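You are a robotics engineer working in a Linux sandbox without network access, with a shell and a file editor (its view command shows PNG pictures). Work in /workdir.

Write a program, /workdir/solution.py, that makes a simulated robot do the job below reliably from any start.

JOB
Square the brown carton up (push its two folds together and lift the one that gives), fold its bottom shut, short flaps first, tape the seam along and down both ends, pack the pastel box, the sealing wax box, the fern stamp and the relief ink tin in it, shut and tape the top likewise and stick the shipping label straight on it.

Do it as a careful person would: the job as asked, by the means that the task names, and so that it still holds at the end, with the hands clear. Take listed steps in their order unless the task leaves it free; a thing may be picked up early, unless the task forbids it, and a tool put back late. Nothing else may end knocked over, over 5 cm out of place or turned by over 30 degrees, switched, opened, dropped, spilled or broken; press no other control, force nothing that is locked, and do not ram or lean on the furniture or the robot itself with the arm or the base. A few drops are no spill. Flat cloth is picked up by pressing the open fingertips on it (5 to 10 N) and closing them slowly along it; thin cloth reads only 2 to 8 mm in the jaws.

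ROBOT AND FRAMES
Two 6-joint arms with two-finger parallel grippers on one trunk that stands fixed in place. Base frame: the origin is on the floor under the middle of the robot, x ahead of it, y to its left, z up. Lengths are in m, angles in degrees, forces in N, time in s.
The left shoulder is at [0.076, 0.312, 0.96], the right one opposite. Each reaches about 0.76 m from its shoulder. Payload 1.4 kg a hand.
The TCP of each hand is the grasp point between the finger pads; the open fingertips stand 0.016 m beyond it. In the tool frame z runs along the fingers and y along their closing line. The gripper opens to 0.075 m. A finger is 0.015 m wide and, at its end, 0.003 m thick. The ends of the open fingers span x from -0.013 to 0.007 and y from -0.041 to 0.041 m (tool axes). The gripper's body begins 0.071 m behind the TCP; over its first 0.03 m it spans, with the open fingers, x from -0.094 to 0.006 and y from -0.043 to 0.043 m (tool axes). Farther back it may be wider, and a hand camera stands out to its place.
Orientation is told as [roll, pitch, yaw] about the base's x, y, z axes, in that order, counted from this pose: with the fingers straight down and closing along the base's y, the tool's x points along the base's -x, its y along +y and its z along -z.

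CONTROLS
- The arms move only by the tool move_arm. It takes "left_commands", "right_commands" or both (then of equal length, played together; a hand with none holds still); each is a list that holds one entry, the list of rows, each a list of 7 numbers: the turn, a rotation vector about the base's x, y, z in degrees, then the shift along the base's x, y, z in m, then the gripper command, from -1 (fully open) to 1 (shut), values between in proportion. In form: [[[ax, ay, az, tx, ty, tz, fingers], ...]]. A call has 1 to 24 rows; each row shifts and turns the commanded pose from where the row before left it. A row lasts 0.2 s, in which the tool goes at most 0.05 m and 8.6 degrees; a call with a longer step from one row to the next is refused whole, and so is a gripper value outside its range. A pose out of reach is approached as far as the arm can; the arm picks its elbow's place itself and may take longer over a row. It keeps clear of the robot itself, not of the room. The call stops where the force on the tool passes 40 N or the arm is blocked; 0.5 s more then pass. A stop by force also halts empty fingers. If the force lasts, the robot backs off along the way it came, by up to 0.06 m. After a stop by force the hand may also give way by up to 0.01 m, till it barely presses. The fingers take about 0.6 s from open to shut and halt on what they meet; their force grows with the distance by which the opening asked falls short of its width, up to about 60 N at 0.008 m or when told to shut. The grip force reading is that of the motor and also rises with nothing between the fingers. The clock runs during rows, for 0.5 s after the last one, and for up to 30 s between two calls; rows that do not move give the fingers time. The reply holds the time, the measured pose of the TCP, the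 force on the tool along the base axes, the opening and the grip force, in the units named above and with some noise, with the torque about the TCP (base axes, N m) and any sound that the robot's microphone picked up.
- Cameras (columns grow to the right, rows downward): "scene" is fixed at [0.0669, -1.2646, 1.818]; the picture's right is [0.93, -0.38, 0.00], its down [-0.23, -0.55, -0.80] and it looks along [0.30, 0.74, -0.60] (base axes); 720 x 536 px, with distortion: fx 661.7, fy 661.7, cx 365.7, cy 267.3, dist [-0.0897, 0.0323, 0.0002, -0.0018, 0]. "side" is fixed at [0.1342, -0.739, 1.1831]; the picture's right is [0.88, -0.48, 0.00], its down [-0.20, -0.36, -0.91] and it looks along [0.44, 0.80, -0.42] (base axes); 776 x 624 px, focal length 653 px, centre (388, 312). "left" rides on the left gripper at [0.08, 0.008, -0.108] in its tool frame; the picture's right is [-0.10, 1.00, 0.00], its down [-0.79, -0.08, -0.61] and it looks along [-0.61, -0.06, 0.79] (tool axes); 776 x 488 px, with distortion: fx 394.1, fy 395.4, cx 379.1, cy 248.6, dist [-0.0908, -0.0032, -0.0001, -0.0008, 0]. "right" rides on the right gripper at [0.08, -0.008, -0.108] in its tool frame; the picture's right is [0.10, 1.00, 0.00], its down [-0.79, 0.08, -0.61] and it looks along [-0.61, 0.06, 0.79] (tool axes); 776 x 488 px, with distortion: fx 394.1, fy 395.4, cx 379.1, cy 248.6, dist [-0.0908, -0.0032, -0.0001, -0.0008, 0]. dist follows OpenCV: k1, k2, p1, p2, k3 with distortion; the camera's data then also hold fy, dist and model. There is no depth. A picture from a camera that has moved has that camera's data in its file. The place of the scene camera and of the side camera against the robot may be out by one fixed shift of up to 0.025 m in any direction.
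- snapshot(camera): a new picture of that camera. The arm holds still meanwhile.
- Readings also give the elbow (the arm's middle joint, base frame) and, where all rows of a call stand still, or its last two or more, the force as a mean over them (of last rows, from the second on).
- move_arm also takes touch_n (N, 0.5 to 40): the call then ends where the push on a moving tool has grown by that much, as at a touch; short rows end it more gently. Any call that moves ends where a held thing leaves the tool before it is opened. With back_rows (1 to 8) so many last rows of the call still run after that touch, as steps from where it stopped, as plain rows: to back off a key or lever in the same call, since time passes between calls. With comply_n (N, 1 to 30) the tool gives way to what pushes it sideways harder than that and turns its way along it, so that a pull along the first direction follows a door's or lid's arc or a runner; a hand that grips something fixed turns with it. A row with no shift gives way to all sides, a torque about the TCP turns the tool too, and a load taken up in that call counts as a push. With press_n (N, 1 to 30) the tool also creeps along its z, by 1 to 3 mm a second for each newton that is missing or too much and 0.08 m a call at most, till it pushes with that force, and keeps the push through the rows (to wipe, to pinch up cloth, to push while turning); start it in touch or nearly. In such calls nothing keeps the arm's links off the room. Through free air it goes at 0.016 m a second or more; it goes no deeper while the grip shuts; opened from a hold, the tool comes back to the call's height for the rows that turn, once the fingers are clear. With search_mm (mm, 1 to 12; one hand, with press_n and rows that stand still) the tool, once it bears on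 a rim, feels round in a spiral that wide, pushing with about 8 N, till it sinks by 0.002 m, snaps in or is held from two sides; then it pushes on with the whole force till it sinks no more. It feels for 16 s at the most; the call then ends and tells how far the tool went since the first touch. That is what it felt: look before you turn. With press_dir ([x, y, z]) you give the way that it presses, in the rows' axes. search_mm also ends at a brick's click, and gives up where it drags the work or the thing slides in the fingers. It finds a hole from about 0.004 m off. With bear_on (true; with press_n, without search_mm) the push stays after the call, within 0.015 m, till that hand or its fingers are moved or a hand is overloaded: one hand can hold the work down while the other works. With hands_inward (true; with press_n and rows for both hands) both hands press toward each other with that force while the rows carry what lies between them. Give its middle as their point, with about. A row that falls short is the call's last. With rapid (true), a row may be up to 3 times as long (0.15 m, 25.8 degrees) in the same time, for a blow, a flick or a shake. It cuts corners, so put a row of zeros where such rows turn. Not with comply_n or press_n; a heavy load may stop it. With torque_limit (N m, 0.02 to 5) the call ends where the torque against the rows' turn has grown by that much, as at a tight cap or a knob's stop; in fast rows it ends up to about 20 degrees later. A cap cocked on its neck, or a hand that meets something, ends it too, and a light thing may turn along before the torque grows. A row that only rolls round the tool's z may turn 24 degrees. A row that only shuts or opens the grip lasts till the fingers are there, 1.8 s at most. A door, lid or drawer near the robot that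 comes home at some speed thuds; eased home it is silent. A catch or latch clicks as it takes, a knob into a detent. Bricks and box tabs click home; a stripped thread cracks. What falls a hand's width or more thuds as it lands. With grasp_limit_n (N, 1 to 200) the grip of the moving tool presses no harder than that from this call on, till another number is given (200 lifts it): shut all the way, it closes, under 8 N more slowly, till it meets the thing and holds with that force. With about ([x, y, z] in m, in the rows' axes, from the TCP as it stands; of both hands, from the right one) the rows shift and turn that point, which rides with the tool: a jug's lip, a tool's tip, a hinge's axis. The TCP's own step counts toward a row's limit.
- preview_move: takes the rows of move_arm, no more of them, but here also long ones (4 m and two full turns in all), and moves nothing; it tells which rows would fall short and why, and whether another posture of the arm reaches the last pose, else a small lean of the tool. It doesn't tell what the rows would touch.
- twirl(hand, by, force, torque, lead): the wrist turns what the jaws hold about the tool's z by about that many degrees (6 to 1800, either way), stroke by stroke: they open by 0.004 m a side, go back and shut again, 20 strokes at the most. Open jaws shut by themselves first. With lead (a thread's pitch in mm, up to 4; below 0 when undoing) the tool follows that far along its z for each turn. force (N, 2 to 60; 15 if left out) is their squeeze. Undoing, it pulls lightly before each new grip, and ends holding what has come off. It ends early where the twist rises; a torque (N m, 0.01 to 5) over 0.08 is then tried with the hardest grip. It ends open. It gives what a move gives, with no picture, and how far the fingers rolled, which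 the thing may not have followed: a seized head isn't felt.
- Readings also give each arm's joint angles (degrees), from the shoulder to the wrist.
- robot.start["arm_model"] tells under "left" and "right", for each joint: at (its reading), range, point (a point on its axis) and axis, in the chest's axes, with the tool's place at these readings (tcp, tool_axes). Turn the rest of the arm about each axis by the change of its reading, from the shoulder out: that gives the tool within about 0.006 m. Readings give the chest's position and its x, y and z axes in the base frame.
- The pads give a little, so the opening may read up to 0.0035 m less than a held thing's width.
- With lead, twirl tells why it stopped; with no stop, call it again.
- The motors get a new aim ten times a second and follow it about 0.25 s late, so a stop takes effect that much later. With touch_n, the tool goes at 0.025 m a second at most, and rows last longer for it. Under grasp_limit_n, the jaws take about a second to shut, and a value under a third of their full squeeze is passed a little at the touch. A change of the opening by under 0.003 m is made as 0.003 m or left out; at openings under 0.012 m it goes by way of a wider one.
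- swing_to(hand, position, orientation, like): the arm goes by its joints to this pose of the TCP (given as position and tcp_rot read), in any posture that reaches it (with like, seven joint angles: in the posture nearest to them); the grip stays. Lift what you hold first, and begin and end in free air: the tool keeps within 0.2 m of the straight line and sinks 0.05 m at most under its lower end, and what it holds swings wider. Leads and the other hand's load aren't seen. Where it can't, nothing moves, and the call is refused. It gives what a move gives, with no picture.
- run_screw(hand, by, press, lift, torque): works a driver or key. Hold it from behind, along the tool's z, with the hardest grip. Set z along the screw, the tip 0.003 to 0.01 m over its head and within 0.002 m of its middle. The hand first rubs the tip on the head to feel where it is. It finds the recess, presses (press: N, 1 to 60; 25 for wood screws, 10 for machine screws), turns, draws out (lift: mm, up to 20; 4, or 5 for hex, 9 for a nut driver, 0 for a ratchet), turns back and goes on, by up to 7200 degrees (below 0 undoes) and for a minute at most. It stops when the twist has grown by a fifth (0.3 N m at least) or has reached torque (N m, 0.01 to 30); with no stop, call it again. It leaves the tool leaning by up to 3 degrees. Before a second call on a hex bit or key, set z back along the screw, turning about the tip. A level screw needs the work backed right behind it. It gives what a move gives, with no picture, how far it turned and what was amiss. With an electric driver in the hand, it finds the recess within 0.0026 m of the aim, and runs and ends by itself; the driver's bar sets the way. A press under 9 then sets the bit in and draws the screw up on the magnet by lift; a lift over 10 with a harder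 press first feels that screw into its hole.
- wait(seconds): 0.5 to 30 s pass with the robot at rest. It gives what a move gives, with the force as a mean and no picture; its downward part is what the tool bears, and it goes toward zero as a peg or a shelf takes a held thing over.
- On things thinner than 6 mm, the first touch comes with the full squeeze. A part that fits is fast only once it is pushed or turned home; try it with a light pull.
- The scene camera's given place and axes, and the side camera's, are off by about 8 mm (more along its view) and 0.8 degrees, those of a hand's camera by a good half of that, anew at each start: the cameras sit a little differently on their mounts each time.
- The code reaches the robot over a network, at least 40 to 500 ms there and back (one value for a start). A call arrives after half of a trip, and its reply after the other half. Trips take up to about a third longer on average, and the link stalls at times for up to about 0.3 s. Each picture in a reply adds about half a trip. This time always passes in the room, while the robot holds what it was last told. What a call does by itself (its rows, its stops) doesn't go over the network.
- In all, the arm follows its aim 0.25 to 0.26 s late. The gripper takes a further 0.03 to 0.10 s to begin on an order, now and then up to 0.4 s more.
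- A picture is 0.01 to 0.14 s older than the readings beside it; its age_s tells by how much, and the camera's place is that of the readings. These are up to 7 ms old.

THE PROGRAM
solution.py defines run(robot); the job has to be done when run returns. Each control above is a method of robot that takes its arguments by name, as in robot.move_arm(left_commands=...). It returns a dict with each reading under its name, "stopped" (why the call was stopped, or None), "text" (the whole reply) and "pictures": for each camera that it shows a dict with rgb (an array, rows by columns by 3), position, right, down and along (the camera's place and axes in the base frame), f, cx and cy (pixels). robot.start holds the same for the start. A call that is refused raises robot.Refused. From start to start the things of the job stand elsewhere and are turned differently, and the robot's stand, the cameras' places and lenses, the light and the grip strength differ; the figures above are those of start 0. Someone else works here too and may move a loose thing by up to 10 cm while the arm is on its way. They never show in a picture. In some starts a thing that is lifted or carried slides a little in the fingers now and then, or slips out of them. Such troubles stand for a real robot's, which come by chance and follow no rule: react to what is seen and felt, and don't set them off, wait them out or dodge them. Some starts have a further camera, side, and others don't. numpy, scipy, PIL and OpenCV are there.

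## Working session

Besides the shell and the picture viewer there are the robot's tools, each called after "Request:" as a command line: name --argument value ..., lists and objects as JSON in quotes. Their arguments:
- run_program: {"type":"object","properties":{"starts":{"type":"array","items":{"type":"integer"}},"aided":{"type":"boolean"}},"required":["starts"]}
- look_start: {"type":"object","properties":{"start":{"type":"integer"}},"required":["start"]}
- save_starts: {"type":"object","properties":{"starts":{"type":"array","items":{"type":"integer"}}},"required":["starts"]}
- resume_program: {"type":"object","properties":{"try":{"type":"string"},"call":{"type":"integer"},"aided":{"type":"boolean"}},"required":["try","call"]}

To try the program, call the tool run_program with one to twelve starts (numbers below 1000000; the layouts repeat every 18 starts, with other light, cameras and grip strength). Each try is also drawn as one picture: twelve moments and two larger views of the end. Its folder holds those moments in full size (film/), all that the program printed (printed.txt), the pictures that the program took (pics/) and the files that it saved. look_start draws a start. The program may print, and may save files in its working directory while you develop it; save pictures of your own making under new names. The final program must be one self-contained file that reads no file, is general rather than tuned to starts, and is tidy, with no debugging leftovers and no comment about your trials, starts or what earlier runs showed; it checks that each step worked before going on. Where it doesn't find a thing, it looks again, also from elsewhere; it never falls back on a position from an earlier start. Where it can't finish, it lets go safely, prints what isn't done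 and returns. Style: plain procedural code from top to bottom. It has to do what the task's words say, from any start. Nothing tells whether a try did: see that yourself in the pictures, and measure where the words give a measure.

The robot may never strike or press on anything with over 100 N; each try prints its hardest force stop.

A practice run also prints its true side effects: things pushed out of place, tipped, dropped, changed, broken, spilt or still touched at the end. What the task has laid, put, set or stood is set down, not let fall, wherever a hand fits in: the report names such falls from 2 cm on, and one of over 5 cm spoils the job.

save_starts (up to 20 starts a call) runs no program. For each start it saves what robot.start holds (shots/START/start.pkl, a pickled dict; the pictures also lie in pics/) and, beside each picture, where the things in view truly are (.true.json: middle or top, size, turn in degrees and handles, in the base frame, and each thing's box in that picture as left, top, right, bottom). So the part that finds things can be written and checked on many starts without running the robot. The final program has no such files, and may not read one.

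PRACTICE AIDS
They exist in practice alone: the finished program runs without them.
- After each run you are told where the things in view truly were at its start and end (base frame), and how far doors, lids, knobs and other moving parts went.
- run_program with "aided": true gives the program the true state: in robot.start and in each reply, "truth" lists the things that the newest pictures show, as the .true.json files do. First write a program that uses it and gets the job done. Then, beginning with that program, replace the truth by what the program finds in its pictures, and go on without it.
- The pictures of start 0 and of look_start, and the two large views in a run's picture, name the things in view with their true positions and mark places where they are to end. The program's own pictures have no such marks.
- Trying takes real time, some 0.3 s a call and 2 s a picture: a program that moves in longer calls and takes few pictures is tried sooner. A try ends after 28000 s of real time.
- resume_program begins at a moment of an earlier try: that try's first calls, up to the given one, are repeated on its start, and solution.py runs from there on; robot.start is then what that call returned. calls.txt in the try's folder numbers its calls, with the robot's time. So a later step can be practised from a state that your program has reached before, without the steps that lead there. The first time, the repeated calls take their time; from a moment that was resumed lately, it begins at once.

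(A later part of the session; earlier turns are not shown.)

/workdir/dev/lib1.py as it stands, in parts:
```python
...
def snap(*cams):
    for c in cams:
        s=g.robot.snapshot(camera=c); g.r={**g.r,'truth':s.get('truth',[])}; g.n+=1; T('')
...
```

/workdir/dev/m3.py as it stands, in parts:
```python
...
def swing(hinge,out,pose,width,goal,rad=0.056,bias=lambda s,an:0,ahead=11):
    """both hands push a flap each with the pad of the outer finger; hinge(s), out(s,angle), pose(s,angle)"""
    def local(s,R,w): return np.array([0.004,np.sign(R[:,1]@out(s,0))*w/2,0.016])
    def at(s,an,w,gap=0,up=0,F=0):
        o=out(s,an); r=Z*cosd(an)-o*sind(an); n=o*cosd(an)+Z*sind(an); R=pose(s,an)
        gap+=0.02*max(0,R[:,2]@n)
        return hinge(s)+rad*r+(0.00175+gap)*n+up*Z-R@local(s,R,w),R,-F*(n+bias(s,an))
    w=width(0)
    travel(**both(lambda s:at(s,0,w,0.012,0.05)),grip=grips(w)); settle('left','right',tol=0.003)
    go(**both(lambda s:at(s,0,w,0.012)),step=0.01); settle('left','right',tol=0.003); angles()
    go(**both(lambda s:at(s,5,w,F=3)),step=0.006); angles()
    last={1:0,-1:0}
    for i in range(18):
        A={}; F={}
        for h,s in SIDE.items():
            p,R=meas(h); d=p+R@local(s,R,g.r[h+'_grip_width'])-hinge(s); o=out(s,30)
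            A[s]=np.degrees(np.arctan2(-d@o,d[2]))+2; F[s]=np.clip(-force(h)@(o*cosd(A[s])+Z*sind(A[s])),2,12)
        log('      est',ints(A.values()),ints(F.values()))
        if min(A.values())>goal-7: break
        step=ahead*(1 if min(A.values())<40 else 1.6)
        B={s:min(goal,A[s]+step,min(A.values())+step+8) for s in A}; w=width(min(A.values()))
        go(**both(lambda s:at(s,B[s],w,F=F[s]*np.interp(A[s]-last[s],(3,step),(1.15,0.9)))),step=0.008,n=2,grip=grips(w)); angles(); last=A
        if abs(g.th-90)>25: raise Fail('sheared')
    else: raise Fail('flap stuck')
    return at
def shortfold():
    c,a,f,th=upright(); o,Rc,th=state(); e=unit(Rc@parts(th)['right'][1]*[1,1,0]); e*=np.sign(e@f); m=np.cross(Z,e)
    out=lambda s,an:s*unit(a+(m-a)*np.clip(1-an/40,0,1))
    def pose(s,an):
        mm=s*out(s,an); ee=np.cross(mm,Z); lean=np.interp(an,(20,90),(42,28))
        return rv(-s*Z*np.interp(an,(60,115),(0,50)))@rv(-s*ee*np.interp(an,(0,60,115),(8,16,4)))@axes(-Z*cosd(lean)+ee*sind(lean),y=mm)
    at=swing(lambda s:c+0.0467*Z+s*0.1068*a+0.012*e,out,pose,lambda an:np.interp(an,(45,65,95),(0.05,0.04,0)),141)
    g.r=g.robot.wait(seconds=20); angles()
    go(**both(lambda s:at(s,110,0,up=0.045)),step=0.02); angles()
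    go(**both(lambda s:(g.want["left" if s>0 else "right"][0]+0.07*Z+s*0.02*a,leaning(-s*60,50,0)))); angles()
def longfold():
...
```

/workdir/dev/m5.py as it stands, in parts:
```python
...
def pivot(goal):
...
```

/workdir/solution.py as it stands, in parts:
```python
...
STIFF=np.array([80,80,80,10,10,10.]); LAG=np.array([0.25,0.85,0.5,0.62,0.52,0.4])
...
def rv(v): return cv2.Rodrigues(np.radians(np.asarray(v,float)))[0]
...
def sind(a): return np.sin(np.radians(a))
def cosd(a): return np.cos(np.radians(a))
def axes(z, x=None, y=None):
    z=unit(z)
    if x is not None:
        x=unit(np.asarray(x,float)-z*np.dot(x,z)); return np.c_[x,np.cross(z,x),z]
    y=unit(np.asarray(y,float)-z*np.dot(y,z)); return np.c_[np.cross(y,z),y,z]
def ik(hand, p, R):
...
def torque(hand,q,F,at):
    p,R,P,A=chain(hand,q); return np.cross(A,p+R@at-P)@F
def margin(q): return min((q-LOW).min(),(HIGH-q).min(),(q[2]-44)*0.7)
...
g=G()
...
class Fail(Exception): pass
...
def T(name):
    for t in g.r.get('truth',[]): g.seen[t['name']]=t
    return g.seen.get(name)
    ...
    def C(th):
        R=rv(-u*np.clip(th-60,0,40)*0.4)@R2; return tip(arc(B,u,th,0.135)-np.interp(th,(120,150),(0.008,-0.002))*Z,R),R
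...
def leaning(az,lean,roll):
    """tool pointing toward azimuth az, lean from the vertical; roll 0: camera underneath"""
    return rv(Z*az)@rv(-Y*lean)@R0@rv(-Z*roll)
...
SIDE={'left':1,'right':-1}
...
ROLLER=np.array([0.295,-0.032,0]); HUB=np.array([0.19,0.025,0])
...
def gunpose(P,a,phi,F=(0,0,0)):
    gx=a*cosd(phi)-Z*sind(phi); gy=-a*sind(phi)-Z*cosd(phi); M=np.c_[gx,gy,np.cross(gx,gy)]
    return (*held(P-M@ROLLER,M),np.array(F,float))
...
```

```bash
cd /workdir; cat dev/m5.py dev/m6.py dev/e28.py dev/b dev/r dev/mock.py
```

```text
def azimuth(v): return np.degrees(np.arctan2(v[1],v[0]))
def press(c,a,x,y,az,lean,F=0*Z,up=0):
    R=leaning(az,lean,0); return c+(0.0525+up)*Z+x*a+y*np.cross(a,Z)-R@[0.007,0,0.016],R,np.array(F,float)
def longfold():
    c,a,f,th=upright(); lean=52; off=0.014
    def pose(s,an): return rv(-s*a*np.interp(an,(0,50,90),(8,20,12) if s>0 else (-28,-5,0)))@axes(-Z*cosd(lean)-s*a*sind(lean),x=s*a-Z*5)
    swing(lambda s:c+0.0507*Z-s*0.0718*f+s*off*a,lambda s,an:-s*f,pose,lambda an:np.interp(an,(10,40,60),(0.045,0.032,0.02)),86,0.054,lambda s,an:s*a*0.2*cosd(an))
    c,a,f,th=upright(); k=azimuth(f); L=lambda x,F=0,up=0:press(c,a,x,0,k-60,52,-F*Z,up); R=lambda x,F=0,up=0:press(c,a,x,0,k+90,52,-F*Z,up)
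    go(left=L(off,6),right=R(-off,6),n=4,grip=grips(0.044)); angles()
    go(left=[L(off,0,0.015),L(0.04,0,0.015),L(0.04,8)],right=[R(-off,10)]*3,n=2); angles()
    go(right=[R(-off,0,0.01),R(-0.1,0,0.1)],n=2); angles()
def pivot(goal):
    c,a,f,th=upright(); k=azimuth(f); P=c+0.04*a; az0=azimuth(g.want['left'][1][:,2]); arm=-0.125*a-0.0735*f-0.015*Z
    def R(d,F=0,gap=0,up=0):
        T=rv(Z*d); M=leaning(k+30+0.3*d,62,0); return P+T@(arm-gap*f)+up*Z-M@[0,0,0.016],M,F*T@f
    def L(d,F): return press(P,a,0,0,az0+0.4*d,52,-8*Z-F*rv(Z*d)@f)
    travel(right=R(0,0,0.025),grip={"right":1}); go(right=R(0,2),step=0.008); angles()
    F=3
    for i in range(12):
        p,M=meas('right'); d=azimuth(p+M@[0,0,0.016]-P)-azimuth(arm); d=(d+180)%360-180; log('      turned',round(d))
        if d>goal-k-3: break
        e=min(d+12,goal-k); F=np.clip(force('right')@rv(Z*d)@f,3,7)
        go(right=[R((d+e)/2,F),R(e,F)],left=[L((d+e)/2,0.4*F),L(e,0.4*F)],step=0.006); angles()
    go(right=R(d,0,0.02),left=L(d,0),n=3); go(right=R(d,0,0.04,0.15)); angles()
def takegun():
    lookgun()
    o,M=gunlying(); grasp(o,M,55,1,0.08)
    M1=rv(Z*56); o1=o+M@HUB-M1@HUB-0.07*X-0.05*Y
    go(right=[held(o+0.02*Z,M),held(o1+0.02*Z,M1),held(o1,M1)],step=0.015,turn=5); release(); lookgun()
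    o,M=gunlying(); grasp(o,M,78,-1,0.10); g.m['park']=(o,M)
    go(right=held(o+0.12*Z,M),step=0.02)
def togun():
    c,a,f,th=upright()
    go(right=gunpose(c-0.17*a+0.05*Z-0.06*f,a,60),joint=True,step=0.03,turn=6); rol()
    roll(c-0.14*a,a,65,step=0.015); roll(c-0.13*a,a,65)
def tape():
    c,a,f,th=upright(); hold0=g.want['left']; k=azimuth(f)
    def on(x,z,phi,n=0*Z,N=0,**kw): roll(c+x*a+z*Z,a,phi,n,N,**kw)
    on(-0.115,0,65,a,2.5,step=0.004,left=(*hold0[:2],-9*Z-1*a))
    on(-0.115,0,65,a,5,n_=3,left=(*hold0[:2],-10*Z-2*a))
    on(-0.115,0.02,65,a,5); on(-0.115,0.038,65,a,5)
    on(-0.119,0.042,65,a,0,n_=3,left=hold0)
    c,a,f,th=upright()
    on(-0.122,0.058,65); on(-0.114,0.07,68); on(-0.088,0.07,70)
    on(-0.086,0.061,70,-Z,2); on(-0.082,0.060,70,-Z,5)
    on(-0.06,0.06,70,-Z,6); on(-0.03,0.06,70,-Z,6)
    az=azimuth(hold0[1][:,2])
    go(left=[press(c,a,0.04,0,az,52,up=0.005),press(c,a,0.05,0.01,az,52,up=0.025),press(c,a,0.02,0.07,-90,62,up=0.025)],grip={'left':1}); angles()
    L=lambda F,up=0:press(c,a,0,0.053,-90,62,F,up)
    go(left=L(0*Z,0.012)); settle('left',tol=0.003); go(left=L(-9*Z),n=4); angles()
    for x,phi in ((0,75),(0.03,82),(0.06,90),(0.085,98)): on(x,0.06,phi,-Z,6)
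    on(0.088,0.062,100,-Z,0,n_=3)
    on(0.095,0.072,115); on(0.112,0.072,130); snap('scene'); on(0.124,0.06,140); on(0.126,0.04,145); on(0.124,0.03,145); snap('side')
    on(0.117,0.028,145,-a,2.5,left=L(-10*Z+a)); on(0.116,0.025,145,-a,5,n_=3,left=L(-11*Z+2*a))
    on(0.116,0.004,145,-a,5)
    on(0.121,0.002,145,-a,0,n_=3,left=L(-9*Z))
    on(0.127,0.002,135); on(0.128,0.002,125); on(0.128,0.002,115); snap('side')
    on(0.15,0.0,115); on(0.15,0.09,115,step=0.015)
def roll(P,a,phi,n=0*Z,N=0,step=0.006,n_=1,**kw):
    b=g.m.setdefault('bias',np.zeros(3)); go(right=gunpose(P+b,a,phi,N*n),step=step,n=n_,turn=5,**kw)
    e=P-rollerat(); e-=n*(e@n); g.m['bias']=b+0.6*e; rol()
def angles():
    o,R,th=state(); a=unit(R[:,0]*[1,1,0]); a*=np.sign(a[1])
    log('     ',f'th={th:.0f}' if abs(th-90)>1.5 else '',' '.join(f'{k}={a:.0f}' for k,a in sorted(g.fl.items()) if min(abs(a),abs(a-90))>2.5),'c',ints(1000*(o+R@[0.07*cosd(th),0,0.07*sind(th)])),f'psi={azimuth(a)-90:.0f}',f'up={100*R[2,1]:.0f}' if abs(R[2,1])<0.998 else '')
HAND=np.array([(0,0,0.006,0.01),(-0.008,0,-0.015,0.018),(-0.022,0,-0.04,0.03),(-0.07,0,-0.065,0.03),(-0.02,0.02,-0.08,0.03),(-0.02,-0.02,-0.08,0.03),(-0.068,0.02,-0.085,0.03),(-0.068,-0.02,-0.085,0.03),(-0.044,0,-0.125,0.035),(-0.044,0,-0.166,0.04),(0.03,0,-0.118,0.015),(0.085,0.012,-0.113,0.022),(0.085,-0.012,-0.113,0.022)])
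GUN=np.array([(x,0,0,0.02) for x in (0.01,0.05,0.09,0.12)]+[(0.19+0.03*cosd(t),0.025+0.03*sind(t),0.005,0.034) for t in range(0,360,60)]+[(0.26,-0.02,0,0.03),(0.29,-0.028,0,0.025)])
def body(h,p,R):
    q=ik(h,p,R); P=chain(h,q)[2]; S=[np.r_[P[i]+s*(P[i+1]-P[i]),0.042] for i in (1,2) for s in np.arange(0,1,0.2)]+[np.r_[P[3],0.042]]
    return np.vstack([S,np.c_[p+HAND[:,:3]@R.T,HAND[:,3]]])
def gap(A,B): return (np.linalg.norm(A[:,None,:3]-B[None,:,:3],axis=2)-A[:,None,3]-B[None,:,3]).min()
def obstacles():
    o,R,th=state(); return list(panels(o,R,th,g.fl).values())+[(np.array([0.6,0,0.42]),np.eye(3),np.array([0.45,1,0.36]))]
def shape(h,p,R):
    S=body(h,p,R)
    if g.load[h][0]>2:
        pg,Rg=g.m['gun']; S=np.vstack([S,np.c_[p+(GUN[:,:3]-pg)@Rg@R.T,GUN[:,3]]])
    return S
def travel(grip={},**T):
    B=obstacles(); W={}
    for h,t in T.items():
        other='left' if h=='right' else 'right'; O=shape(other,*g.want[other][:2]) if other not in T else None
        def clear(q):
            S=shape(h,*fk(h,q)); d=min((sdf(S[:,:3],*b)-S[:,3]).min() for b in B)
            return d if O is None else min(d,gap(S,O))
        qa,qb=ik(h,*g.want[h][:2]),ik(h,*t[:2]); ca,cb=clear(qa),clear(qb); best=None
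        for da,db in sorted(itertools.product((0,6,12,20,30),repeat=2),key=sum):
            V=[qa,qa-[0,da,0,0,0,0],qb-[0,db,0,0,0,0],qb]; pa,pb=fk(h,qa)[0],t[0]
            Qs=[u+s*(v-u) for u,v in zip(V,V[1:]) for s in np.arange(0,1,1/max(1,np.abs(v-u).max()//5))]
            sc=min(clear(q)-min(0.04,ca-0.004+0.15*np.linalg.norm(fk(h,q)[0]-pa),cb-0.004+0.15*np.linalg.norm(fk(h,q)[0]-pb)) for q in Qs)
            if best is None or sc>best[0]: best=(sc,V,da,db)
            if sc>=0: break
        log('      travel',h,f'{best[0]*1000:.0f}',best[2:]); W[h]=[fk(h,q) for q in best[1][1:3]]+[t]
    go(**W,joint=True,grip=grip)
def pinch(s,Q,psi,pitch,beta,rho,yaw,F=0,gap=0):
    a=rv(Z*yaw)@Y; r=np.cross(a,Z)*cosd(pitch)-Z*sind(pitch); z=-s*a*cosd(beta)+r*sind(beta)
    R=axes(z,x=-s*a*sind(beta)-r*cosd(beta))@rv(s*rho*Z); a=rv(Z*psi)@Y; n=-s*a@R
    return Q+s*(0.1085+gap)*a-R@[0.007*np.clip(n[0]*4,-1,1),0.003*np.clip(n[1]*4,-1,1),0.016],R,-s*F*a
def carry(stations,F=6):
    """stations: (grip point, yaw, roll away)"""
    B=obstacles()[:-1]; K={}; Q0,psi0,_=stations[0]; H=hull(); H=H[H[:,2]<-0.03]
    back=[rv(Z*psi0)@rv(-Y*gam)@rv(-Z*psi) for Q,psi,gam in stations]; mean=(psi0+stations[-1][1])/2
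    for h,s in SIDE.items():
        def score(p0,*k):
            P=[pinch(s,Q,psi,p0+gam*0.93,*k) for Q,psi,gam in stations[::3]]; m=min(margin(ik(h,*p[:2])) for p in P)
            if m<0: return m-100
            W=[p[0]+H@p[1].T for p in P]; S=np.vstack([Q0+(w-st[0])@M.T for w,st,M in zip(W,stations[::3],back[::3])])
            d=min(sdf(S,*b).min() for b in B); low=np.vstack(W)[:,2].min()-0.76
            return min(m,14)+1000*min(d,0.012)+1000*min(low,0.005)+0.02*m
        K[s]=max(itertools.product(range(3,60,8),(30,42,54),(0,30,60,90),(0,mean/2,mean)),key=lambda k:score(*k)); log('   fit',h,K[s],round(score(*K[s])))
    sink={1:0,-1:0}
    def at(st,F=0,gap=0,up=0): return both(lambda s:pinch(s,st[0]+up*Z,st[1],K[s][0]+st[2]*0.93,*K[s][1:],F,gap-sink[s]))
    def path(steps,**kw): go(left=[s['left'] for s in steps],right=[s['right'] for s in steps],**kw); angles()
    def feel(psi):
        for h,s in SIDE.items(): sink[s]+=(g.want[h][0]-meas(h)[0])@rv(Z*psi)@Y*s
        log('      sink',ints(1000*np.array(list(sink.values()))))
    travel(**at(stations[0],0,0.025,0.03),grip=grips(0)); path([at(stations[0],0,0.012)]); settle('left','right',tol=0.003)
    for d in (0.002,-0.004,-0.008,-0.008):
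        path([at(stations[0],0,d)],step=0.004); e=sum((meas(h)[0]-g.want[h][0])@rv(Z*psi0)@Y*s for h,s in SIDE.items())
        if d<-0.005 and e>0.008: break
    feel(psi0); path([at(stations[0],3)],n=3); feel(psi0); path([at(stations[0],F)],n=5)
    for a,b in zip(stations,stations[1:]):
        k=int(max(abs(b[2]-a[2])/8,abs(b[1]-a[1])/8,1))
        path([at([u+(v-u)*x for u,v in zip(a,b)],F) for x in np.arange(1,k+1)/k],step=0.012,turn=4)
    path([at(b,F,0,-0.008)],n=3); path([at(b),at(b,0,0.012)],n=4); path([at(b,0,0.025,0.02)])
def tumble(c,psi,h0,c1,psi1,h1,q,top):
    """q: grip point (away, up) from the middle; h0,h1: height of the middle before and after"""
    out=[]
    for k,gam,h in ((0,0,h0),(0,0,h0+0.03),(0.2,15,top),(0.5,45,top+0.005),(0.8,75,top),(1,90,h1+0.02),(1,90,h1)):
        p=psi+(psi1-psi)*k; a=rv(Z*p)@Y; m=c+(c1-c)*k; m[2]=0.72+h
        out.append((m+rv(a*gam)@(q[0]*np.cross(a,Z)+q[1]*Z),p,gam))
    carry(out,9)
def standup(c1,psi1):
    c,R,th=box(); u=unit(R[:,0]*[1,1,0]); psi=azimuth(u)+90
    tumble(c+0.01*cosd(th)*u,psi,0.0735,c1,psi1,0.121,(0,0.01),0.158)
def flapstand(c1,psi1,dry=None):
    c,R,th=box() if dry is None else dry; u=unit(R[:,0]*[1,1,0]); psi0=np.degrees(np.arctan2(u[0],-u[1]))
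    def at(k,lift=0,back=0):
        u=rv(Z*(psi0+(psi1-psi0)*min(1,1.5*k)))@-Y; R=rv(-u*90*k)@np.c_[u,np.cross(Z,u),Z]
        m=c+(c1-c)*k; m[2]=0.72+0.122*sind(90*k)+0.0735*cosd(90*k)+lift
        slack=s0*max(0,1-k*4)-s1*max(0,k*4-3); Rt=rv(-X*slack)@axes(Y*cosd(a)+X*sind(a),y=Z)
        return m+R@(np.array([0.07*cosd(th)+x,-0.122+0.016,0.0718])-back*(Y+0.7*X)),R@Rt
    C=[]
    for a,x,s0,s1 in itertools.product((30,40,50,60,70),(-0.085,-0.06,-0.03,0),(0,6,12),(0,6,12)):
        C.append((min(10,*[margin(ik('left',*p)) for p in (at(0,0,0.055),at(0),at(0.5,0.012),at(0.75,0.012),at(1,0.012),at(1,0,0.05))])-0.2*(s0+s1)-abs(a-40)*0.02+10*x,a,x,s0,s1))
    if dry: return max(C)
    log(max(C)); _,a,x,s0,s1=max(C)
    travel(right=(np.array([0.34,-0.34,0.98]),rpy([0,-20,0])),grip={'right':1})
    travel(left=at(0,0,0.055),grip={'left':-0.3}); settle('left',tol=0.003)
    go(left=at(0),step=0.015); angles()
    go(grip={'left':1},n=4); angles()
    if g.r['left_grip_width']<0.0003: log('empty?')
    for ks in ((0.1,0.2,0.33),(0.5,0.66),(0.8,0.9,1)):
        go(left=[at(k,0.012) for k in ks],step=0.025,turn=6); angles()
    go(left=at(1,-0.002),step=0.005); angles()
    go(grip={'left':-0.3},n=4); angles()
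    go(left=at(1,0,0.05)); angles()
def main():
    flapstand(np.array([0.465,-0.13,0]),10)
    shortfold(); longfold(); pivot(50); snap('side')
#!/bin/bash
cd /workdir; cat dev/lib1.py dev/m2.py dev/m3.py dev/m4.py dev/m5.py $(ls dev/m6.py 2>/dev/null) dev/$1.py > solution.py; shift; [ -n "$1" ] && python3 dev/mock.py "$@"; true
#!/bin/bash
cd /workdir; dev/lg "${1:-.}" $2 | sed -E 's/TEXT \[.heard: ([a-z, ]+).\]/<\1>/g; s/  +/ /g' | cut -c1-170
import sys,os,pickle,numpy as np,importlib.util
sys.path.insert(0,'/workdir/dev'); from truth import truth
RUN=sys.argv[1] if 'start' in sys.argv[1] else None; s=int(sys.argv[1].split('start')[-1]); d=f'/tmp/mock_start{s}'; os.makedirs(d,exist_ok=True); os.chdir(d)
spec=importlib.util.spec_from_file_location('sol','/workdir/solution.py'); S=importlib.util.module_from_spec(spec); spec.loader.exec_module(S)
class Robot:
    class Refused(Exception): pass
    def __init__(o):
        if RUN:
            t=float([l.split()[1] for l in open(f'/workdir/runs/{RUN}/calls.txt') if l.split()[0]==sys.argv[2]][0])
            o.start=min(pickle.load(open(f'/workdir/runs/{RUN}/hist.pkl','rb')),key=lambda e:abs(e[0]['t']-t))[0]
        else: o.start=pickle.load(open(f'/workdir/shots/{s}/start.pkl','rb')); o.start['truth']=list(truth(s).values())
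        o.start['truth']=list(o.start['truth'])+[dict(name='red tape gun',yaw=10,handles=[[0.52,-0.39,0.749]])]
        o.r=dict(o.start); o.r['text']=''
    def move_arm(o,**k):
        for h in ('left','right'):
            if h+'_commands' in k:
                p=np.array(o.r[h+'_position']); R=S.rpy(o.r[h+'_tcp_rot'])
                for r in k[h+'_commands'][0]:
                    p=p+r[3:6]; R=S.rv(r[:3])@R; q=S.ik(h,p,R)
                    pass
                o.r[h+'_position']=p; o.r[h+'_tcp_rot']=S.torpy(R); o.r[h+'_joint angles']=np.insert(q,2,0)
        return dict(o.r)
    def snapshot(o,camera): return dict(o.r)
    def wait(o,seconds): return dict(o.r)
S.settle=lambda *a,**k:None
S.run(Robot())

print(''.join(l for l in open('log.txt') if any(k in l for k in ('WARN','FAIL','fit','NO M','note'))),'calls',S.g.n)
```

```bash
cd /workdir; dev/r 047 | sed -n 1,200p | awk 'NR>20' | head -70; grep -n "" runs/047_start0/calls.txt | sed -n 15,60p | cut -c1-60
```

```text
15:15 27.2 s move_arm
16:16 29.0 s move_arm
17:17 30.5 s move_arm
18:18 32.3 s move_arm
19:19 34.1 s move_arm
20:20 36.5 s move_arm
21:21 39.2 s move_arm
22:22 42.6 s move_arm
23:23 45.2 s move_arm
24:24 47.3 s move_arm
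25:25 49.6 s move_arm
26:26 53.4 s move_arm
27:27 55.4 s move_arm
28:28 59.1 s move_arm
29:29 63.0 s move_arm
30:30 64.2 s move_arm
31:31 66.3 s move_arm
32:32 68.5 s move_arm
33:33 70.7 s move_arm
34:34 73.0 s move_arm
35:35 75.4 s move_arm
36:36 77.0 s move_arm
37:37 79.6 s move_arm
38:38 81.0 s move_arm
39:39 85.4 s move_arm
40:40 86.6 s move_arm
41:41 87.8 s move_arm
42:42 89.8 s move_arm
43:43 91.5 s move_arm
44:44 93.2 s move_arm
45:45 94.5 s move_arm
46:46 96.0 s move_arm
47:47 97.3 s move_arm
48:48 98.7 s move_arm
49:49 100.2 s move_arm
50:50 101.7 s move_arm
51:51 103.5 s move_arm
52:52 105.3 s move_arm
53:53 107.2 s move_arm
54:54 108.6 s move_arm
55:55 110.1 s move_arm
56:56 131.1 s wait
57:57 132.9 s move_arm
58:58 135.1 s move_arm
59:59 138.4 s move_arm
60:60 139.7 s move_armsed: can't read 047/log.txt: No such file or directory
```

```bash
cd /workdir; cat dev/lg; ls runs | tail -5; dev/r runs/047_start0 | awk '/^t8[15]/{f=1} f' | head -75
```

```text
#!/bin/bash
# one line per move, without positions unless $2 is given
r=${1:-$(ls -d /workdir/runs/* | tail -1)}; [ "$r" = . ] && r=$(ls -d /workdir/runs/* | tail -1); echo $r
if [ -z "$2" ]; then P='s/([LR]) [-0-9,]+ /\1 /g'; else P=''; fi
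sed -E "s/np.float64//g; s/ v [-0-9,]+//; s/ w[0-9.]+//g; $P" $r/log.txt | awk '/^t[0-9]/{printf "\n%s",$0;next}{sub(/^ +/," ");printf "%s",$0}'; echo
043_start0
044_start0
045_start0
046_start0
047_start0
t81.0 L e0,1,-3/0 F0,0,0 th=69 c 469,-110,841 psi=10 travel left 4 (0, 6) travel right 30 (0, 6)
t85.4 L e-4,2,-6/1 F-1,1,2 R e0,1,-1/0 F-1,0,1
t86.6 L e-1,2,-5/1 F-2,1,3
t87.8 L e0,-1,2/0 F-1,1,2
t89.8 L e-1,-1,1/0 F0,0,1 R e0,1,-1/0 F1,0,-1 th=69 c 468,-110,841 psi=10 
t91.5 L e-5,-6,2/1 F0,-2,0 R e1,6,-1/2 F-1,2,1 th=70 lb=6 rb=7 c 469,-108,842 psi=11 est 12,12 2,2
t93.2 L e-2,8,0/2 F0,-2,0 R e3,-8,0/2 F-1,3,0 th=70 lb=7 rb=9 c 469,-108,841 psi=11 est 14,14 2,3
t94.5 L e-2,9,-1/2 F1,-4,-2 R e3,-7,0/2 F-2,4,0 th=70 lb=8 rb=11 c 469,-108,841 psi=11 est 17,17 5,4
t96.0 L e-3,7,0/2 F2,-6,-4 R e3,-6,0/2 F-2,5,-1 th=70 lb=12 rb=14 c 469,-108,841 psi=11 est 20,20 7,5
t97.3 L e-4,3,0/2 F2,-8,-6 R e5,-6,0/2 F-1,6,-2 th=72 bb=-4 fb=-3 lb=19 rb=20 c 470,-111,841 psi=11 est 28,24 10,6
t98.7 L e-7,-1,1/1 F3,-8,-8 R e4,-3,-3/1 F-2,6,-3 th=77 bb=-5 fb=-4 lb=28 rb=32 c 469,-117,841 psi=11 est 39,33 11,7
t100.2 L e-6,-5,1/1 F2,-6,-9 R e2,-5,-3/2 F-2,5,-3 th=82 bb=-4 fb=-5 lb=45 rb=42 c 469,-121,841 psi=10 est 53,41 11,6
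t101.7 L e-5,-6,-1/1 F1,-4,-10 R e-4,-2,-10/2 F-2,3,-2 th=86 fb=-3 lb=70 rb=65 c 467,-122,841 psi=9 est 70,66 11,3
t103.5 L e-7,2,-21/3 F-2,1,-4 R e-3,-1,1/0 F0,1,-3 th=87 bb=-4 lb=127 rb=81 c 467,-121,841 psi=8 est 109,83 5,3
t105.3 L e-11,4,-15/3 F0,2,-1 R e-5,2,-5/1 F0,-2,-1 th=87 lb=141 rb=102 c 467,-117,841 psi=7 est 125,105 2,2
t107.2 L e-8,-3,-2/2 F1,2,0 R e3,1,2/1 F0,-1,-2 th=87 lb=143 rb=117 c 466,-114,841 psi=6 est 131,120 2,2
t108.6 L e-6,-7,3/1 F0,3,0 R e5,4,4/2 F0,-2,-3 th=86 lb=146 rb=128 c 466,-113,841 psi=6 est 135,132 2,3
t110.1 L e-6,-6,2/1 F0,4,0 R e6,4,4/2 F0,-3,-3 th=86 lb=146 rb=132 c 466,-112,841 psi=6 est 136,136 3,4 th=86 lb=146 rb=132 c 467,-112,841 psi=6 
t132.9 L e-2,0,-1/0 F0,0,1 R e-2,2,-3/1 F-1,-1,2 th=87 c 466,-107,841 psi=3 
t135.1 L e-1,0,-1/0 F0,0,1 R e1,-1,0/0 F1,1,-1 th=87 c 466,-107,841 psi=3 travel left 4 (0, 0) travel right 3 (0, 0)
t138.4 L e-2,2,-3/1 F0,0,1 R e0,1,-2/0 F0,0,0
t139.7 L e-2,0,0/0 F0,0,0
t141.7 L e-1,-1,0/0 F0,0,0 R e0,1,-1/0 F0,0,0 th=87 c 466,-107,841 psi=3 
t143.5 L e-2,0,-3/1 F3,0,0 R e-5,1,-4/2 F-2,1,-1 bb=8 fb=4 rb=80 c 464,-109,842 psi=2 est 3,6 3,2
t144.9 L e-6,0,-2/1 F4,-1,-1 R e4,0,-2/1 F-4,0,0 bb=11 fb=6 rb=80 c 466,-110,843 psi=-1 est 8,12 4,4
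t146.3 L e-6,0,-1/2 F6,-1,-2 R e4,-1,-3/1 F-4,0,-1 bb=16 fb=9 rb=80 c 467,-110,842 psi=-1 est 12,20 6,4
t147.7 L e-4,0,-1/1 F7,-1,-3 R e7,-1,-4/1 F-5,0,0 bb=21 fb=12 rb=80 c 469,-111,841 psi=-2 est 18,25 8,5
t149.2 L e-8,0,1/2 F10,-4,-7 R e10,-2,-2/2 F-7,0,-2 bb=22 fb=12 rb=80 c 470,-112,841 psi=-2 est 20,26 12,7
t151.1 L e-5,1,1/2 F14,-4,-10 R e12,-2,-2/3 F-9,0,-3 bb=23 bt=4 fb=13 ft=-3 rb=80 c 473,-112,841 psi=-2 est 25,25 12,9
t152.5 L e-7,-1,1/3 F14,-5,-11 R e12,-3,-3/3 F-11,1,-4 bb=24 bt=4 fb=13 ft=-3 rb=81 c 475,-112,841 psi=-3 est 27,26 12,11 TEXT ['stopped in row 2 (right hand): the arm wa
t154.4 L e-21,-4,1/7 F-1,1,1 R e28,-2,3/8 F0,0,0FAIL stopped in row 2 (right hand): the arm was blocked (hand on something outside); the commanded pose is now the measure
```

```bash
cd /workdir; python3 - <<'E'
s=open('dev/m3.py').read()
s=s.replace("lambda an:np.interp(an,(45,65,95),(0.05,0.04,0)),141)","lambda an:np.interp(an,(45,65,95),(0.05,0.04,0)),152)")
s=s.replace("if min(A.values())>goal-7: break","if min(A.values())>goal-7 or (min(A.values())>125 and all(A[s]-last[s]<1.5 for s in A)): break")
open('dev/m3.py','w').write(s)
E
cat > dev/e29.py <<'E'
def main():
    shortfold(); longfold(); pivot(50); snap('side')
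E
dev/b e29
```

```text
(no output)
```

Request:
resume_program --try "047_start0" --call 38 --aided true

```text
start 0: the program ran to its end; ended at 193 s after 50 calls; force stops 0; side effects: order carton front bottom is still touched; picture: runs/048_start0/film.png
truly, at the start (base frame, m): brown carton middle [0.54, -0.063, 0.722], turned -111.0 degrees; pastel box middle [0.405, 0.252, 0.731], turned -26.0 degrees; brown carton inside top [0.498, -0.047, 0.793], turned -111.0 degrees; sealing wax box middle [0.414, 0.148, 0.73], turned -4.0 degrees; fern stamp middle [0.572, 0.229, 0.732], turned -149.0 degrees; relief ink tin middle [0.535, 0.124, 0.737], turned 62.0 degrees; shipping label middle [0.703, 0.185, 0.795], turned -78.0 degrees; brown carton back bottom flap middle [0.409, -0.163, 0.731], turned to 0.0 degrees (shut 90.0, open 0.0); brown carton front bottom flap middle [0.459, -0.032, 0.722], turned to 0.0 degrees (shut 90.0, open 0.0); brown carton right bottom flap middle [0.4, -0.197, 0.724], turned to -0.0 degrees (shut 90.0, open 0.0); brown carton left bottom flap middle [0.476, -0.001, 0.728], turned to 0.0 degrees (shut 90.0, open 0.0); brown carton back wall middle [0.489, -0.194, 0.731], turned to 178.0 degrees (shut 90.0, open 0.0); brown carton right wall middle [0.477, -0.227, 0.724], turned to 2.0 degrees (shut 90.0, open 0.0); brown carton left wall middle [0.553, -0.031, 0.728], turned to 2.0 degrees (shut 90.0, open 0.0); brown carton back top flap middle [0.57, -0.225, 0.731], turned to 0.0 degrees (shut 90.0, open 0.0); brown carton right top flap middle [0.554, -0.256, 0.724], turned to -0.0 degrees (shut 90.0, open 0.0)
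truly, at the end (base frame, m): brown carton middle [0.479, -0.113, 0.841], turned -61.0 degrees; pastel box middle [0.405, 0.252, 0.731], turned -26.0 degrees; brown carton inside top [0.542, -0.078, 0.886], turned -61.0 degrees; sealing wax box middle [0.414, 0.148, 0.73], turned -4.0 degrees; shipping label middle [0.703, 0.185, 0.795], turned -78.0 degrees; brown carton front bottom flap middle [0.51, -0.096, 0.892], turned to 90.3 degrees (shut 90.0, open 0.0); brown carton left bottom flap middle [0.507, -0.02, 0.888], turned to 90.0 degrees (shut 90.0, open 0.0); brown carton left wall middle [0.492, 0.012, 0.841], turned to 87.2 degrees (shut 90.0, open 0.0); brown carton back bottom flap middle [0.583, -0.063, 0.914], turned to 53.1 degrees (shut 90.0, open 0.0); brown carton right bottom flap middle [0.579, -0.143, 0.888], turned to 90.0 degrees (shut 90.0, open 0.0); brown carton back wall middle [0.608, -0.049, 0.841], turned to 92.8 degrees (shut 90.0, open 0.0); brown carton front top flap middle [0.478, -0.114, 0.755], turned to -2.5 degrees (shut 90.0, open 0.0); brown carton left top flap middle [0.492, 0.012, 0.759], turned to 0.0 degrees (shut 90.0, open 0.0); brown carton right wall middle [0.595, -0.175, 0.841], turned to 87.2 degrees (shut 90.0, open 0.0); brown carton back top flap middle [0.606, -0.05, 0.755], turned to 2.2 degrees (shut 90.0, open 0.0); brown carton right top flap middle [0.595, -0.175, 0.759], turned to -0.0 degrees (shut 90.0, open 0.0)
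truly, parts that move: brown carton back bottom flap turns from 90 (shut) to 0 (open) degrees: 0 at the start, -5.9 to 90.3 on the way, 53.1 at the end; brown carton front bottom flap turns from 90 (shut) to 0 (open) degrees: 0 at the start, -6.4 to 90.4 on the way, 90.3 at the end; brown carton right bottom flap turns from 90 (shut) to 0 (open) degrees: -0 at the start, -0 to 144.4 on the way, 90 at the end; brown carton left bottom flap turns from 90 (shut) to 0 (open) degrees: 0 at the start, 0 to 146.1 on the way, 90 at the end; brown carton back wall turns from 90 (shut) to 0 (open) degrees: 178 at the start, 88.4 to 178 on the way, 92.8 at the end; brown carton right wall turns from 90 (shut) to 0 (open) degrees: 2 at the start, 2 to 91.6 on the way, 87.2 at the end; brown carton left wall turns from 90 (shut) to 0 (open) degrees: 2 at the start, 2 to 91.6 on the way, 87.2 at the end; brown carton back top flap turns from 90 (shut) to 0 (open) degrees: 0 at the start, 0 to 3.5 on the way, 2.2 at the end
```

```bash
cd /workdir; dev/r | tail -n +14
```

```text
t101.2 L e-4,4,-1/2 F2,-9,-6 R e4,-5,0/1 F-1,6,-3 th=73 bb=-4 fb=-3 lb=19 rb=22 c 470,-112,841 psi=11 est 30,26 11,7
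t102.6 L e-6,-1,0/1 F3,-8,-9 R e3,-3,-3/1 F-3,6,-3 th=77 bb=-6 fb=-5 lb=30 rb=34 c 469,-117,841 psi=10 est 42,35 12,7
t104.0 L e-6,-1,3/1 F3,-7,-11 R e4,-6,-1/2 F-2,5,-3 th=79 bb=-6 fb=-6 lb=42 rb=40 c 469,-119,841 psi=10 est 51,40 12,6
t105.5 L e-5,-8,-1/1 F2,-5,-11 R e-1,-5,-6/2 F-2,5,-3 th=85 bb=-3 fb=-4 lb=59 rb=54 c 469,-124,841 psi=10 est 64,51 12,5
t107.1 L e-8,-2,-28/3 F-2,1,-4 R e-9,-4,-12/3 F0,2,-3 th=87 ft=3 lb=128 rb=79 c 463,-124,841 psi=8 est 106,80 4,3
t109.2 L e-11,0,-13/3 F0,2,-1 R e-5,4,-1/2 F1,-1,-3 th=87 lb=130 rb=96 c 467,-112,841 psi=7 est 119,99 2,3
t110.8 L e-9,-3,-5/2 F1,2,0 R e1,-1,-1/0 F0,-1,-3 th=88 lb=138 rb=118 c 466,-110,841 psi=7 est 128,119 2,3
t112.5 L e-7,-7,3/2 F0,3,0 R e4,0,0/1 F0,-2,-3 th=88 lb=146 rb=137 c 467,-110,841 psi=7 est 138,137 2,3
t113.9 L e-4,-11,8/3 F0,4,0 R e5,9,6/3 F0,-4,-2 th=86 lb=145 rb=142 c 468,-106,841 psi=7 est 139,141 3,4
t115.3 L e-4,-10,8/2 F0,5,-1 R e5,8,6/3 F0,-5,-3 th=86 lb=145 rb=143 c 468,-106,841 psi=7 est 139,142 5,6 th=85 lb=145 rb=144 c 469,-106,841 psi=7 
t138.3 L e-2,2,-1/0 F-1,1,2 R e-1,-1,-1/1 F0,0,0 th=87 lb=96 rb=98 c 467,-102,841 psi=1 
t140.6 L e-1,0,-1/0 F0,1,1 R e0,-2,0/0 F0,0,0 th=87 lb=96 rb=98 c 467,-102,841 psi=1 travel left 3 (0, 0) travel right 3 (0, 0)
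t143.7 L e-1,1,-2/0 F0,0,1 R e-1,-1,-4/1 F1,1,0
t144.9 R e1,0,-1/0 F0,0,0
t146.9 L e-2,-1,0/0 F0,0,0 R e-1,1,-1/0 F0,0,0 th=87 lb=96 rb=98 c 467,-102,841 psi=1 
t148.7 L e-2,1,-2/1 F2,0,1 R e-5,1,-5/2 F-3,0,1 th=88 bb=8 fb=4 lb=87 c 464,-101,841 psi=-0 est 3,6 2,3
t150.1 L e-8,1,-2/2 F4,-1,0 R e1,-1,-1/1 F-3,0,0 bb=12 fb=7 lb=87 c 465,-103,844 psi=-3 est 6,16 4,3
t151.7 L e-6,1,-2/1 F6,-2,-2 R e6,-1,-1/1 F-4,0,0 bb=14 fb=8 lb=87 c 467,-103,843 psi=-3 est 10,19 6,4
t153.1 L e-3,1,-1/1 F7,-2,-3 R e5,-1,-4/1 F-6,0,0 bb=20 fb=11 lb=87 c 469,-104,841 psi=-3 est 17,25 7,5
t154.6 L e-4,1,1/2 F9,-3,-5 R e10,-2,-2/2 F-6,0,-1 bb=23 fb=14 lb=87 rb=87 c 472,-105,841 psi=-5 est 23,27 10,6
t156.1 L e1,0,1/1 F10,-2,-7 R e8,-4,-3/2 F-7,1,-2 th=92 bb=29 fb=26 lb=87 rb=87 c 474,-107,841 psi=-7 est 35,32 12,8
t157.5 L e3,-1,1/1 F8,-2,-8 R e-1,-3,-7/2 F-7,1,-4 bb=46 fb=44 c 474,-107,841 psi=-8 est 47,49 11,7
t159.1 L e1,-2,7/2 F7,-3,-13 R e6,-3,-2/2 F-3,1,-4 bb=66 bt=4 fb=56 ft=-3 c 477,-107,841 psi=-8 est 58,66 12,5
t160.6 L e2,4,-6/1 F3,-1,-11 R e7,-3,7/2 F-1,1,-6 bb=73 c 472,-107,841 psi=-8 est 83,75 12,6
t162.0 L e1,1,3/1 F1,-1,-11 R e5,-3,-3/1 F-1,1,-6 c 473,-107,841 psi=-8 est 83,89 11,6
t163.8 L e2,-3,7/2 F0,0,-6 R e-1,-5,-3/1 F0,2,-7 c 473,-107,841 psi=-8 
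t166.3 L e4,-3,6/2 F0,0,-8 R e0,-5,-3/1 F0,1,-10 c 473,-107,841 psi=-8 
t168.5 R e-2,0,-2/0 F0,0,1 c 473,-107,841 psi=-8 travel right -7 (0, 20)
t175.3 R e0,0,-4/0 F-2,-1,0
t177.1 R e3,-2,1/1 F3,1,-2 c 475,-107,841 psi=-8 turned 1
t179.6 L e-7,-6,7/2 F1,-1,-10 R e4,-1,3/1 F5,1,-2 th=87 c 493,-111,841 psi=1 turned 15
t182.0 L e-1,-2,8/2 F0,-2,-10 R e8,2,10/3 F3,1,0 th=87 c 512,-103,841 psi=12 turned 30
t184.4 L e-2,-6,7/2 F-1,0,-8 R e0,3,3/1 F3,1,-1 th=87 bb=53 c 525,-93,841 psi=20 turned 42
t186.7 L e-4,-8,8/2 F0,0,-8 R e-1,5,1/2 F2,1,-1 th=87 bb=53 ft=-3 c 540,-83,841 psi=27 turned 54
t188.1 L e-4,-8,8/2 F-1,0,-8 R e-3,5,1/1 F2,1,-1 th=87 bb=53 ft=-3 c 543,-81,841 psi=29 turned 57
t189.7 L e-2,-6,8/2 F0,1,-8 R e0,0,2/1 F-1,0,0
t191.6 R e0,-1,0/0 F-1,0,0 th=87 bb=53 c 543,-81,841 psi=29 
```

```bash
cd /workdir
cat > /tmp/t1.py <<'E'
import sys; exec(open('/workdir/solution.py').read())
for c in ((0.47,-0.107),(0.45,-0.13),(0.47,-0.15),(0.42,-0.1)):
  for psi in (-25,-8,20,50,60):
    out=[]
    for h,s in SIDE.items():
        a=rv(Z*psi)@Y; P=np.array([*c,0.86])+s*0.1085*a; C=[]
        for d,l in itertools.product(range(-10,51,10),range(40,76,5)):
            R=leaning(psi-s*(90-d),l,0); k=-s*a@R[:,2]; m=margin(ik(h,P-0.016*R[:,2],R))
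            C.append((min(m,15)/15+min(k,0.75)*3,d,l,round(k,2),round(m)))
        out.append(max(C)[1:])
    print(c,psi,out)
E
python3 /tmp/t1.py | sed 's/np.float64//g'; grep -n "16[0-9]\.[0-9] s" runs/048_start0/calls.txt
```

```text
(0.47, -0.107) -25 [(30, 75, (0.84), 25), (30, 70, (0.81), 15)]
(0.47, -0.107) -8 [(30, 75, (0.84), 43), (30, 75, (0.84), 30)]
(0.47, -0.107) 20 [(30, 75, (0.84), 25), (30, 70, (0.81), 18)]
(0.47, -0.107) 50 [(30, 75, (0.84), 38), (50, 65, (0.58), 5)]
(0.47, -0.107) 60 [(30, 75, (0.84), 25), (40, 55, (0.63), -23)]
(0.45, -0.13) -25 [(30, 75, (0.84), 28), (30, 65, (0.78), 15)]
(0.45, -0.13) -8 [(30, 75, (0.84), 40), (30, 75, (0.84), 26)]
(0.45, -0.13) 20 [(30, 75, (0.84), 25), (30, 70, (0.81), 18)]
(0.45, -0.13) 50 [(30, 75, (0.84), 34), (50, 60, (0.56), 11)]
(0.45, -0.13) 60 [(30, 75, (0.84), 22), (50, 40, (0.41), -6)]
(0.47, -0.15) -25 [(30, 75, (0.84), 29), (30, 70, (0.81), 17)]
(0.47, -0.15) -8 [(30, 75, (0.84), 43), (30, 75, (0.84), 24)]
(0.47, -0.15) 20 [(30, 75, (0.84), 28), (30, 70, (0.81), 16)]
(0.47, -0.15) 50 [(30, 75, (0.84), 36), (50, 55, (0.53), 0)]
(0.47, -0.15) 60 [(30, 75, (0.84), 24), (50, 60, (0.56), -21)]
(0.42, -0.1) -25 [(30, 75, (0.84), 26), (20, 60, (0.81), 17)]
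(0.42, -0.1) -8 [(30, 75, (0.84), 35), (30, 75, (0.84), 18)]
(0.42, -0.1) 20 [(30, 75, (0.84), 19), (30, 70, (0.81), 18)]
(0.42, -0.1) 50 [(30, 75, (0.84), 32), (50, 70, (0.6), 18)]
(0.42, -0.1) 60 [(30, 75, (0.84), 20), (50, 55, (0.53), 8)]
74:74 160.6 s move_arm
75:75 162.0 s move_arm
76:76 163.8 s move_arm
77:77 166.3 s move_arm
78:78 168.5 s move_arm
```

```bash
cd /workdir; cat > /tmp/t1.py <<'E'
import sys; exec(open('/workdir/solution.py').read())
g.m={}
def marg(c,psi,al,hx,phe,ph0):
    a=rv(Z*psi)@Y; Rg=axes(X*cosd(al)-Z*sind(al),y=-Y); g.m['gun']=(np.array([hx,0,-0.004]),Rg); out=[]
    for x,z,phi,F in ((-0.115,0,ph0,5*a),(-0.114,0.07,ph0,0*a),(0,0.06,80,-6*Z),(0.085,0.06,98,-6*Z),(0.112,0.072,130,0*a),(0.124,0.05,phe,0*a),(0.116,0.004,phe,-5*a)):
        p,R,_=gunpose(c+x*a+z*Z,a,phi); q=ik('right',p,R); q=q+np.degrees((torque('right',q,4.5*Z,Rg.T@([0.075,0.015,0]))+torque('right',q,F,Rg.T@(ROLLER-[hx,0,0])))/STIFF)
        out.append((margin(q),x,np.round(q)))
    return min(out,key=lambda o:o[0])
for cz in (0.841,0.772):
 for psi in (20,30,40,50,60,70):
  print(cz,psi,end=': ')
  for c in ((0.42,-0.05),(0.42,-0.12),(0.42,-0.19),(0.47,-0.05),(0.47,-0.12),(0.47,-0.19),(0.52,-0.05),(0.52,-0.12),(0.52,-0.19)):
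    b=max((marg(np.array([*c,cz]),psi,al,hx,140,ph0)[0],al,hx,ph0) for al in (60,70,80,90) for hx in (0.07,0.10) for ph0 in (45,65))
    print(f'{b[0]:4.0f}/{b[1]}/{b[2]*100:.0f}/{b[3]}',end=' ')
  print()
print(marg(np.array([0.47,-0.12,0.841]),30,80,0.1,140,65),marg(np.array([0.47,-0.12,0.841]),50,80,0.1,140,65))
E
python3 /tmp/t1.py | sed 's/np.float64//g'
```

```text
0.841 20:   26/90/10/65   29/90/10/65   30/90/7/65   28/90/10/65   34/90/7/65   34/90/7/65   25/90/10/65   35/90/7/65   35/90/7/65 
0.841 30:   32/90/7/65   34/90/7/65   24/90/7/65   38/90/7/65   34/90/7/65   27/90/7/65   36/90/10/65   30/90/7/65   24/90/7/65 
0.841 40:   34/90/7/65   26/90/7/65   18/90/7/65   32/90/7/65   28/90/7/65   20/90/7/65   25/90/10/65   22/90/10/65   17/90/10/65 
0.841 50:   28/90/7/65   20/90/7/65    9/80/10/65   21/90/10/65   18/90/10/65   10/90/7/65   10/90/10/65    7/90/10/65   -1/90/10/65 
0.841 60:   20/90/7/65   10/90/7/65    1/90/7/65   11/90/10/65    9/90/10/65    0/90/10/65  -22/60/7/45  -22/60/7/45  -22/70/7/45 
0.841 70:    9/90/10/65    3/90/7/65   -5/90/7/65  -14/90/10/65  -19/90/10/65  -22/80/7/45  -22/60/7/45  -22/70/7/45  -22/60/10/65 
0.772 20:   18/80/10/65   20/80/10/65   23/80/10/65   24/80/10/65   27/80/10/65   31/80/10/65   24/90/7/65   32/80/10/65   33/80/10/65 
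0.772 30:   25/80/10/65   27/80/10/65   21/80/10/65   31/80/10/65   32/80/10/65   23/80/10/65   36/80/10/65   32/80/10/65   23/80/10/65 
0.772 40:   32/80/10/65   23/80/10/65   15/70/10/65   32/80/10/65   23/80/7/65   16/80/7/65   23/80/10/65   19/80/10/65   12/80/10/65 
0.772 50:   23/80/7/65   16/70/10/65    7/80/7/65   21/80/10/65   13/80/10/65    6/80/10/65   10/90/7/65    2/90/7/65   -6/90/7/65 
0.772 60:   16/80/7/65    9/80/7/65   -5/80/7/65    6/80/10/65   -0/80/10/65  -15/90/7/65   -5/90/10/65  -16/90/10/65  -21/60/10/45 
0.772 70:    5/80/10/65   -7/80/10/65  -22/80/7/45  -15/90/7/65  -22/70/7/45  -22/80/7/45  -22/60/7/45  -21/60/10/45  -22/60/7/65 
((31.972483461692846), -0.115, array([-15.,  23., 106., -25.,  34.,  21.])) ((9.89046738474871), -0.114, array([-11.,  40.,  58.,   7.,  25.,   7.]))
```

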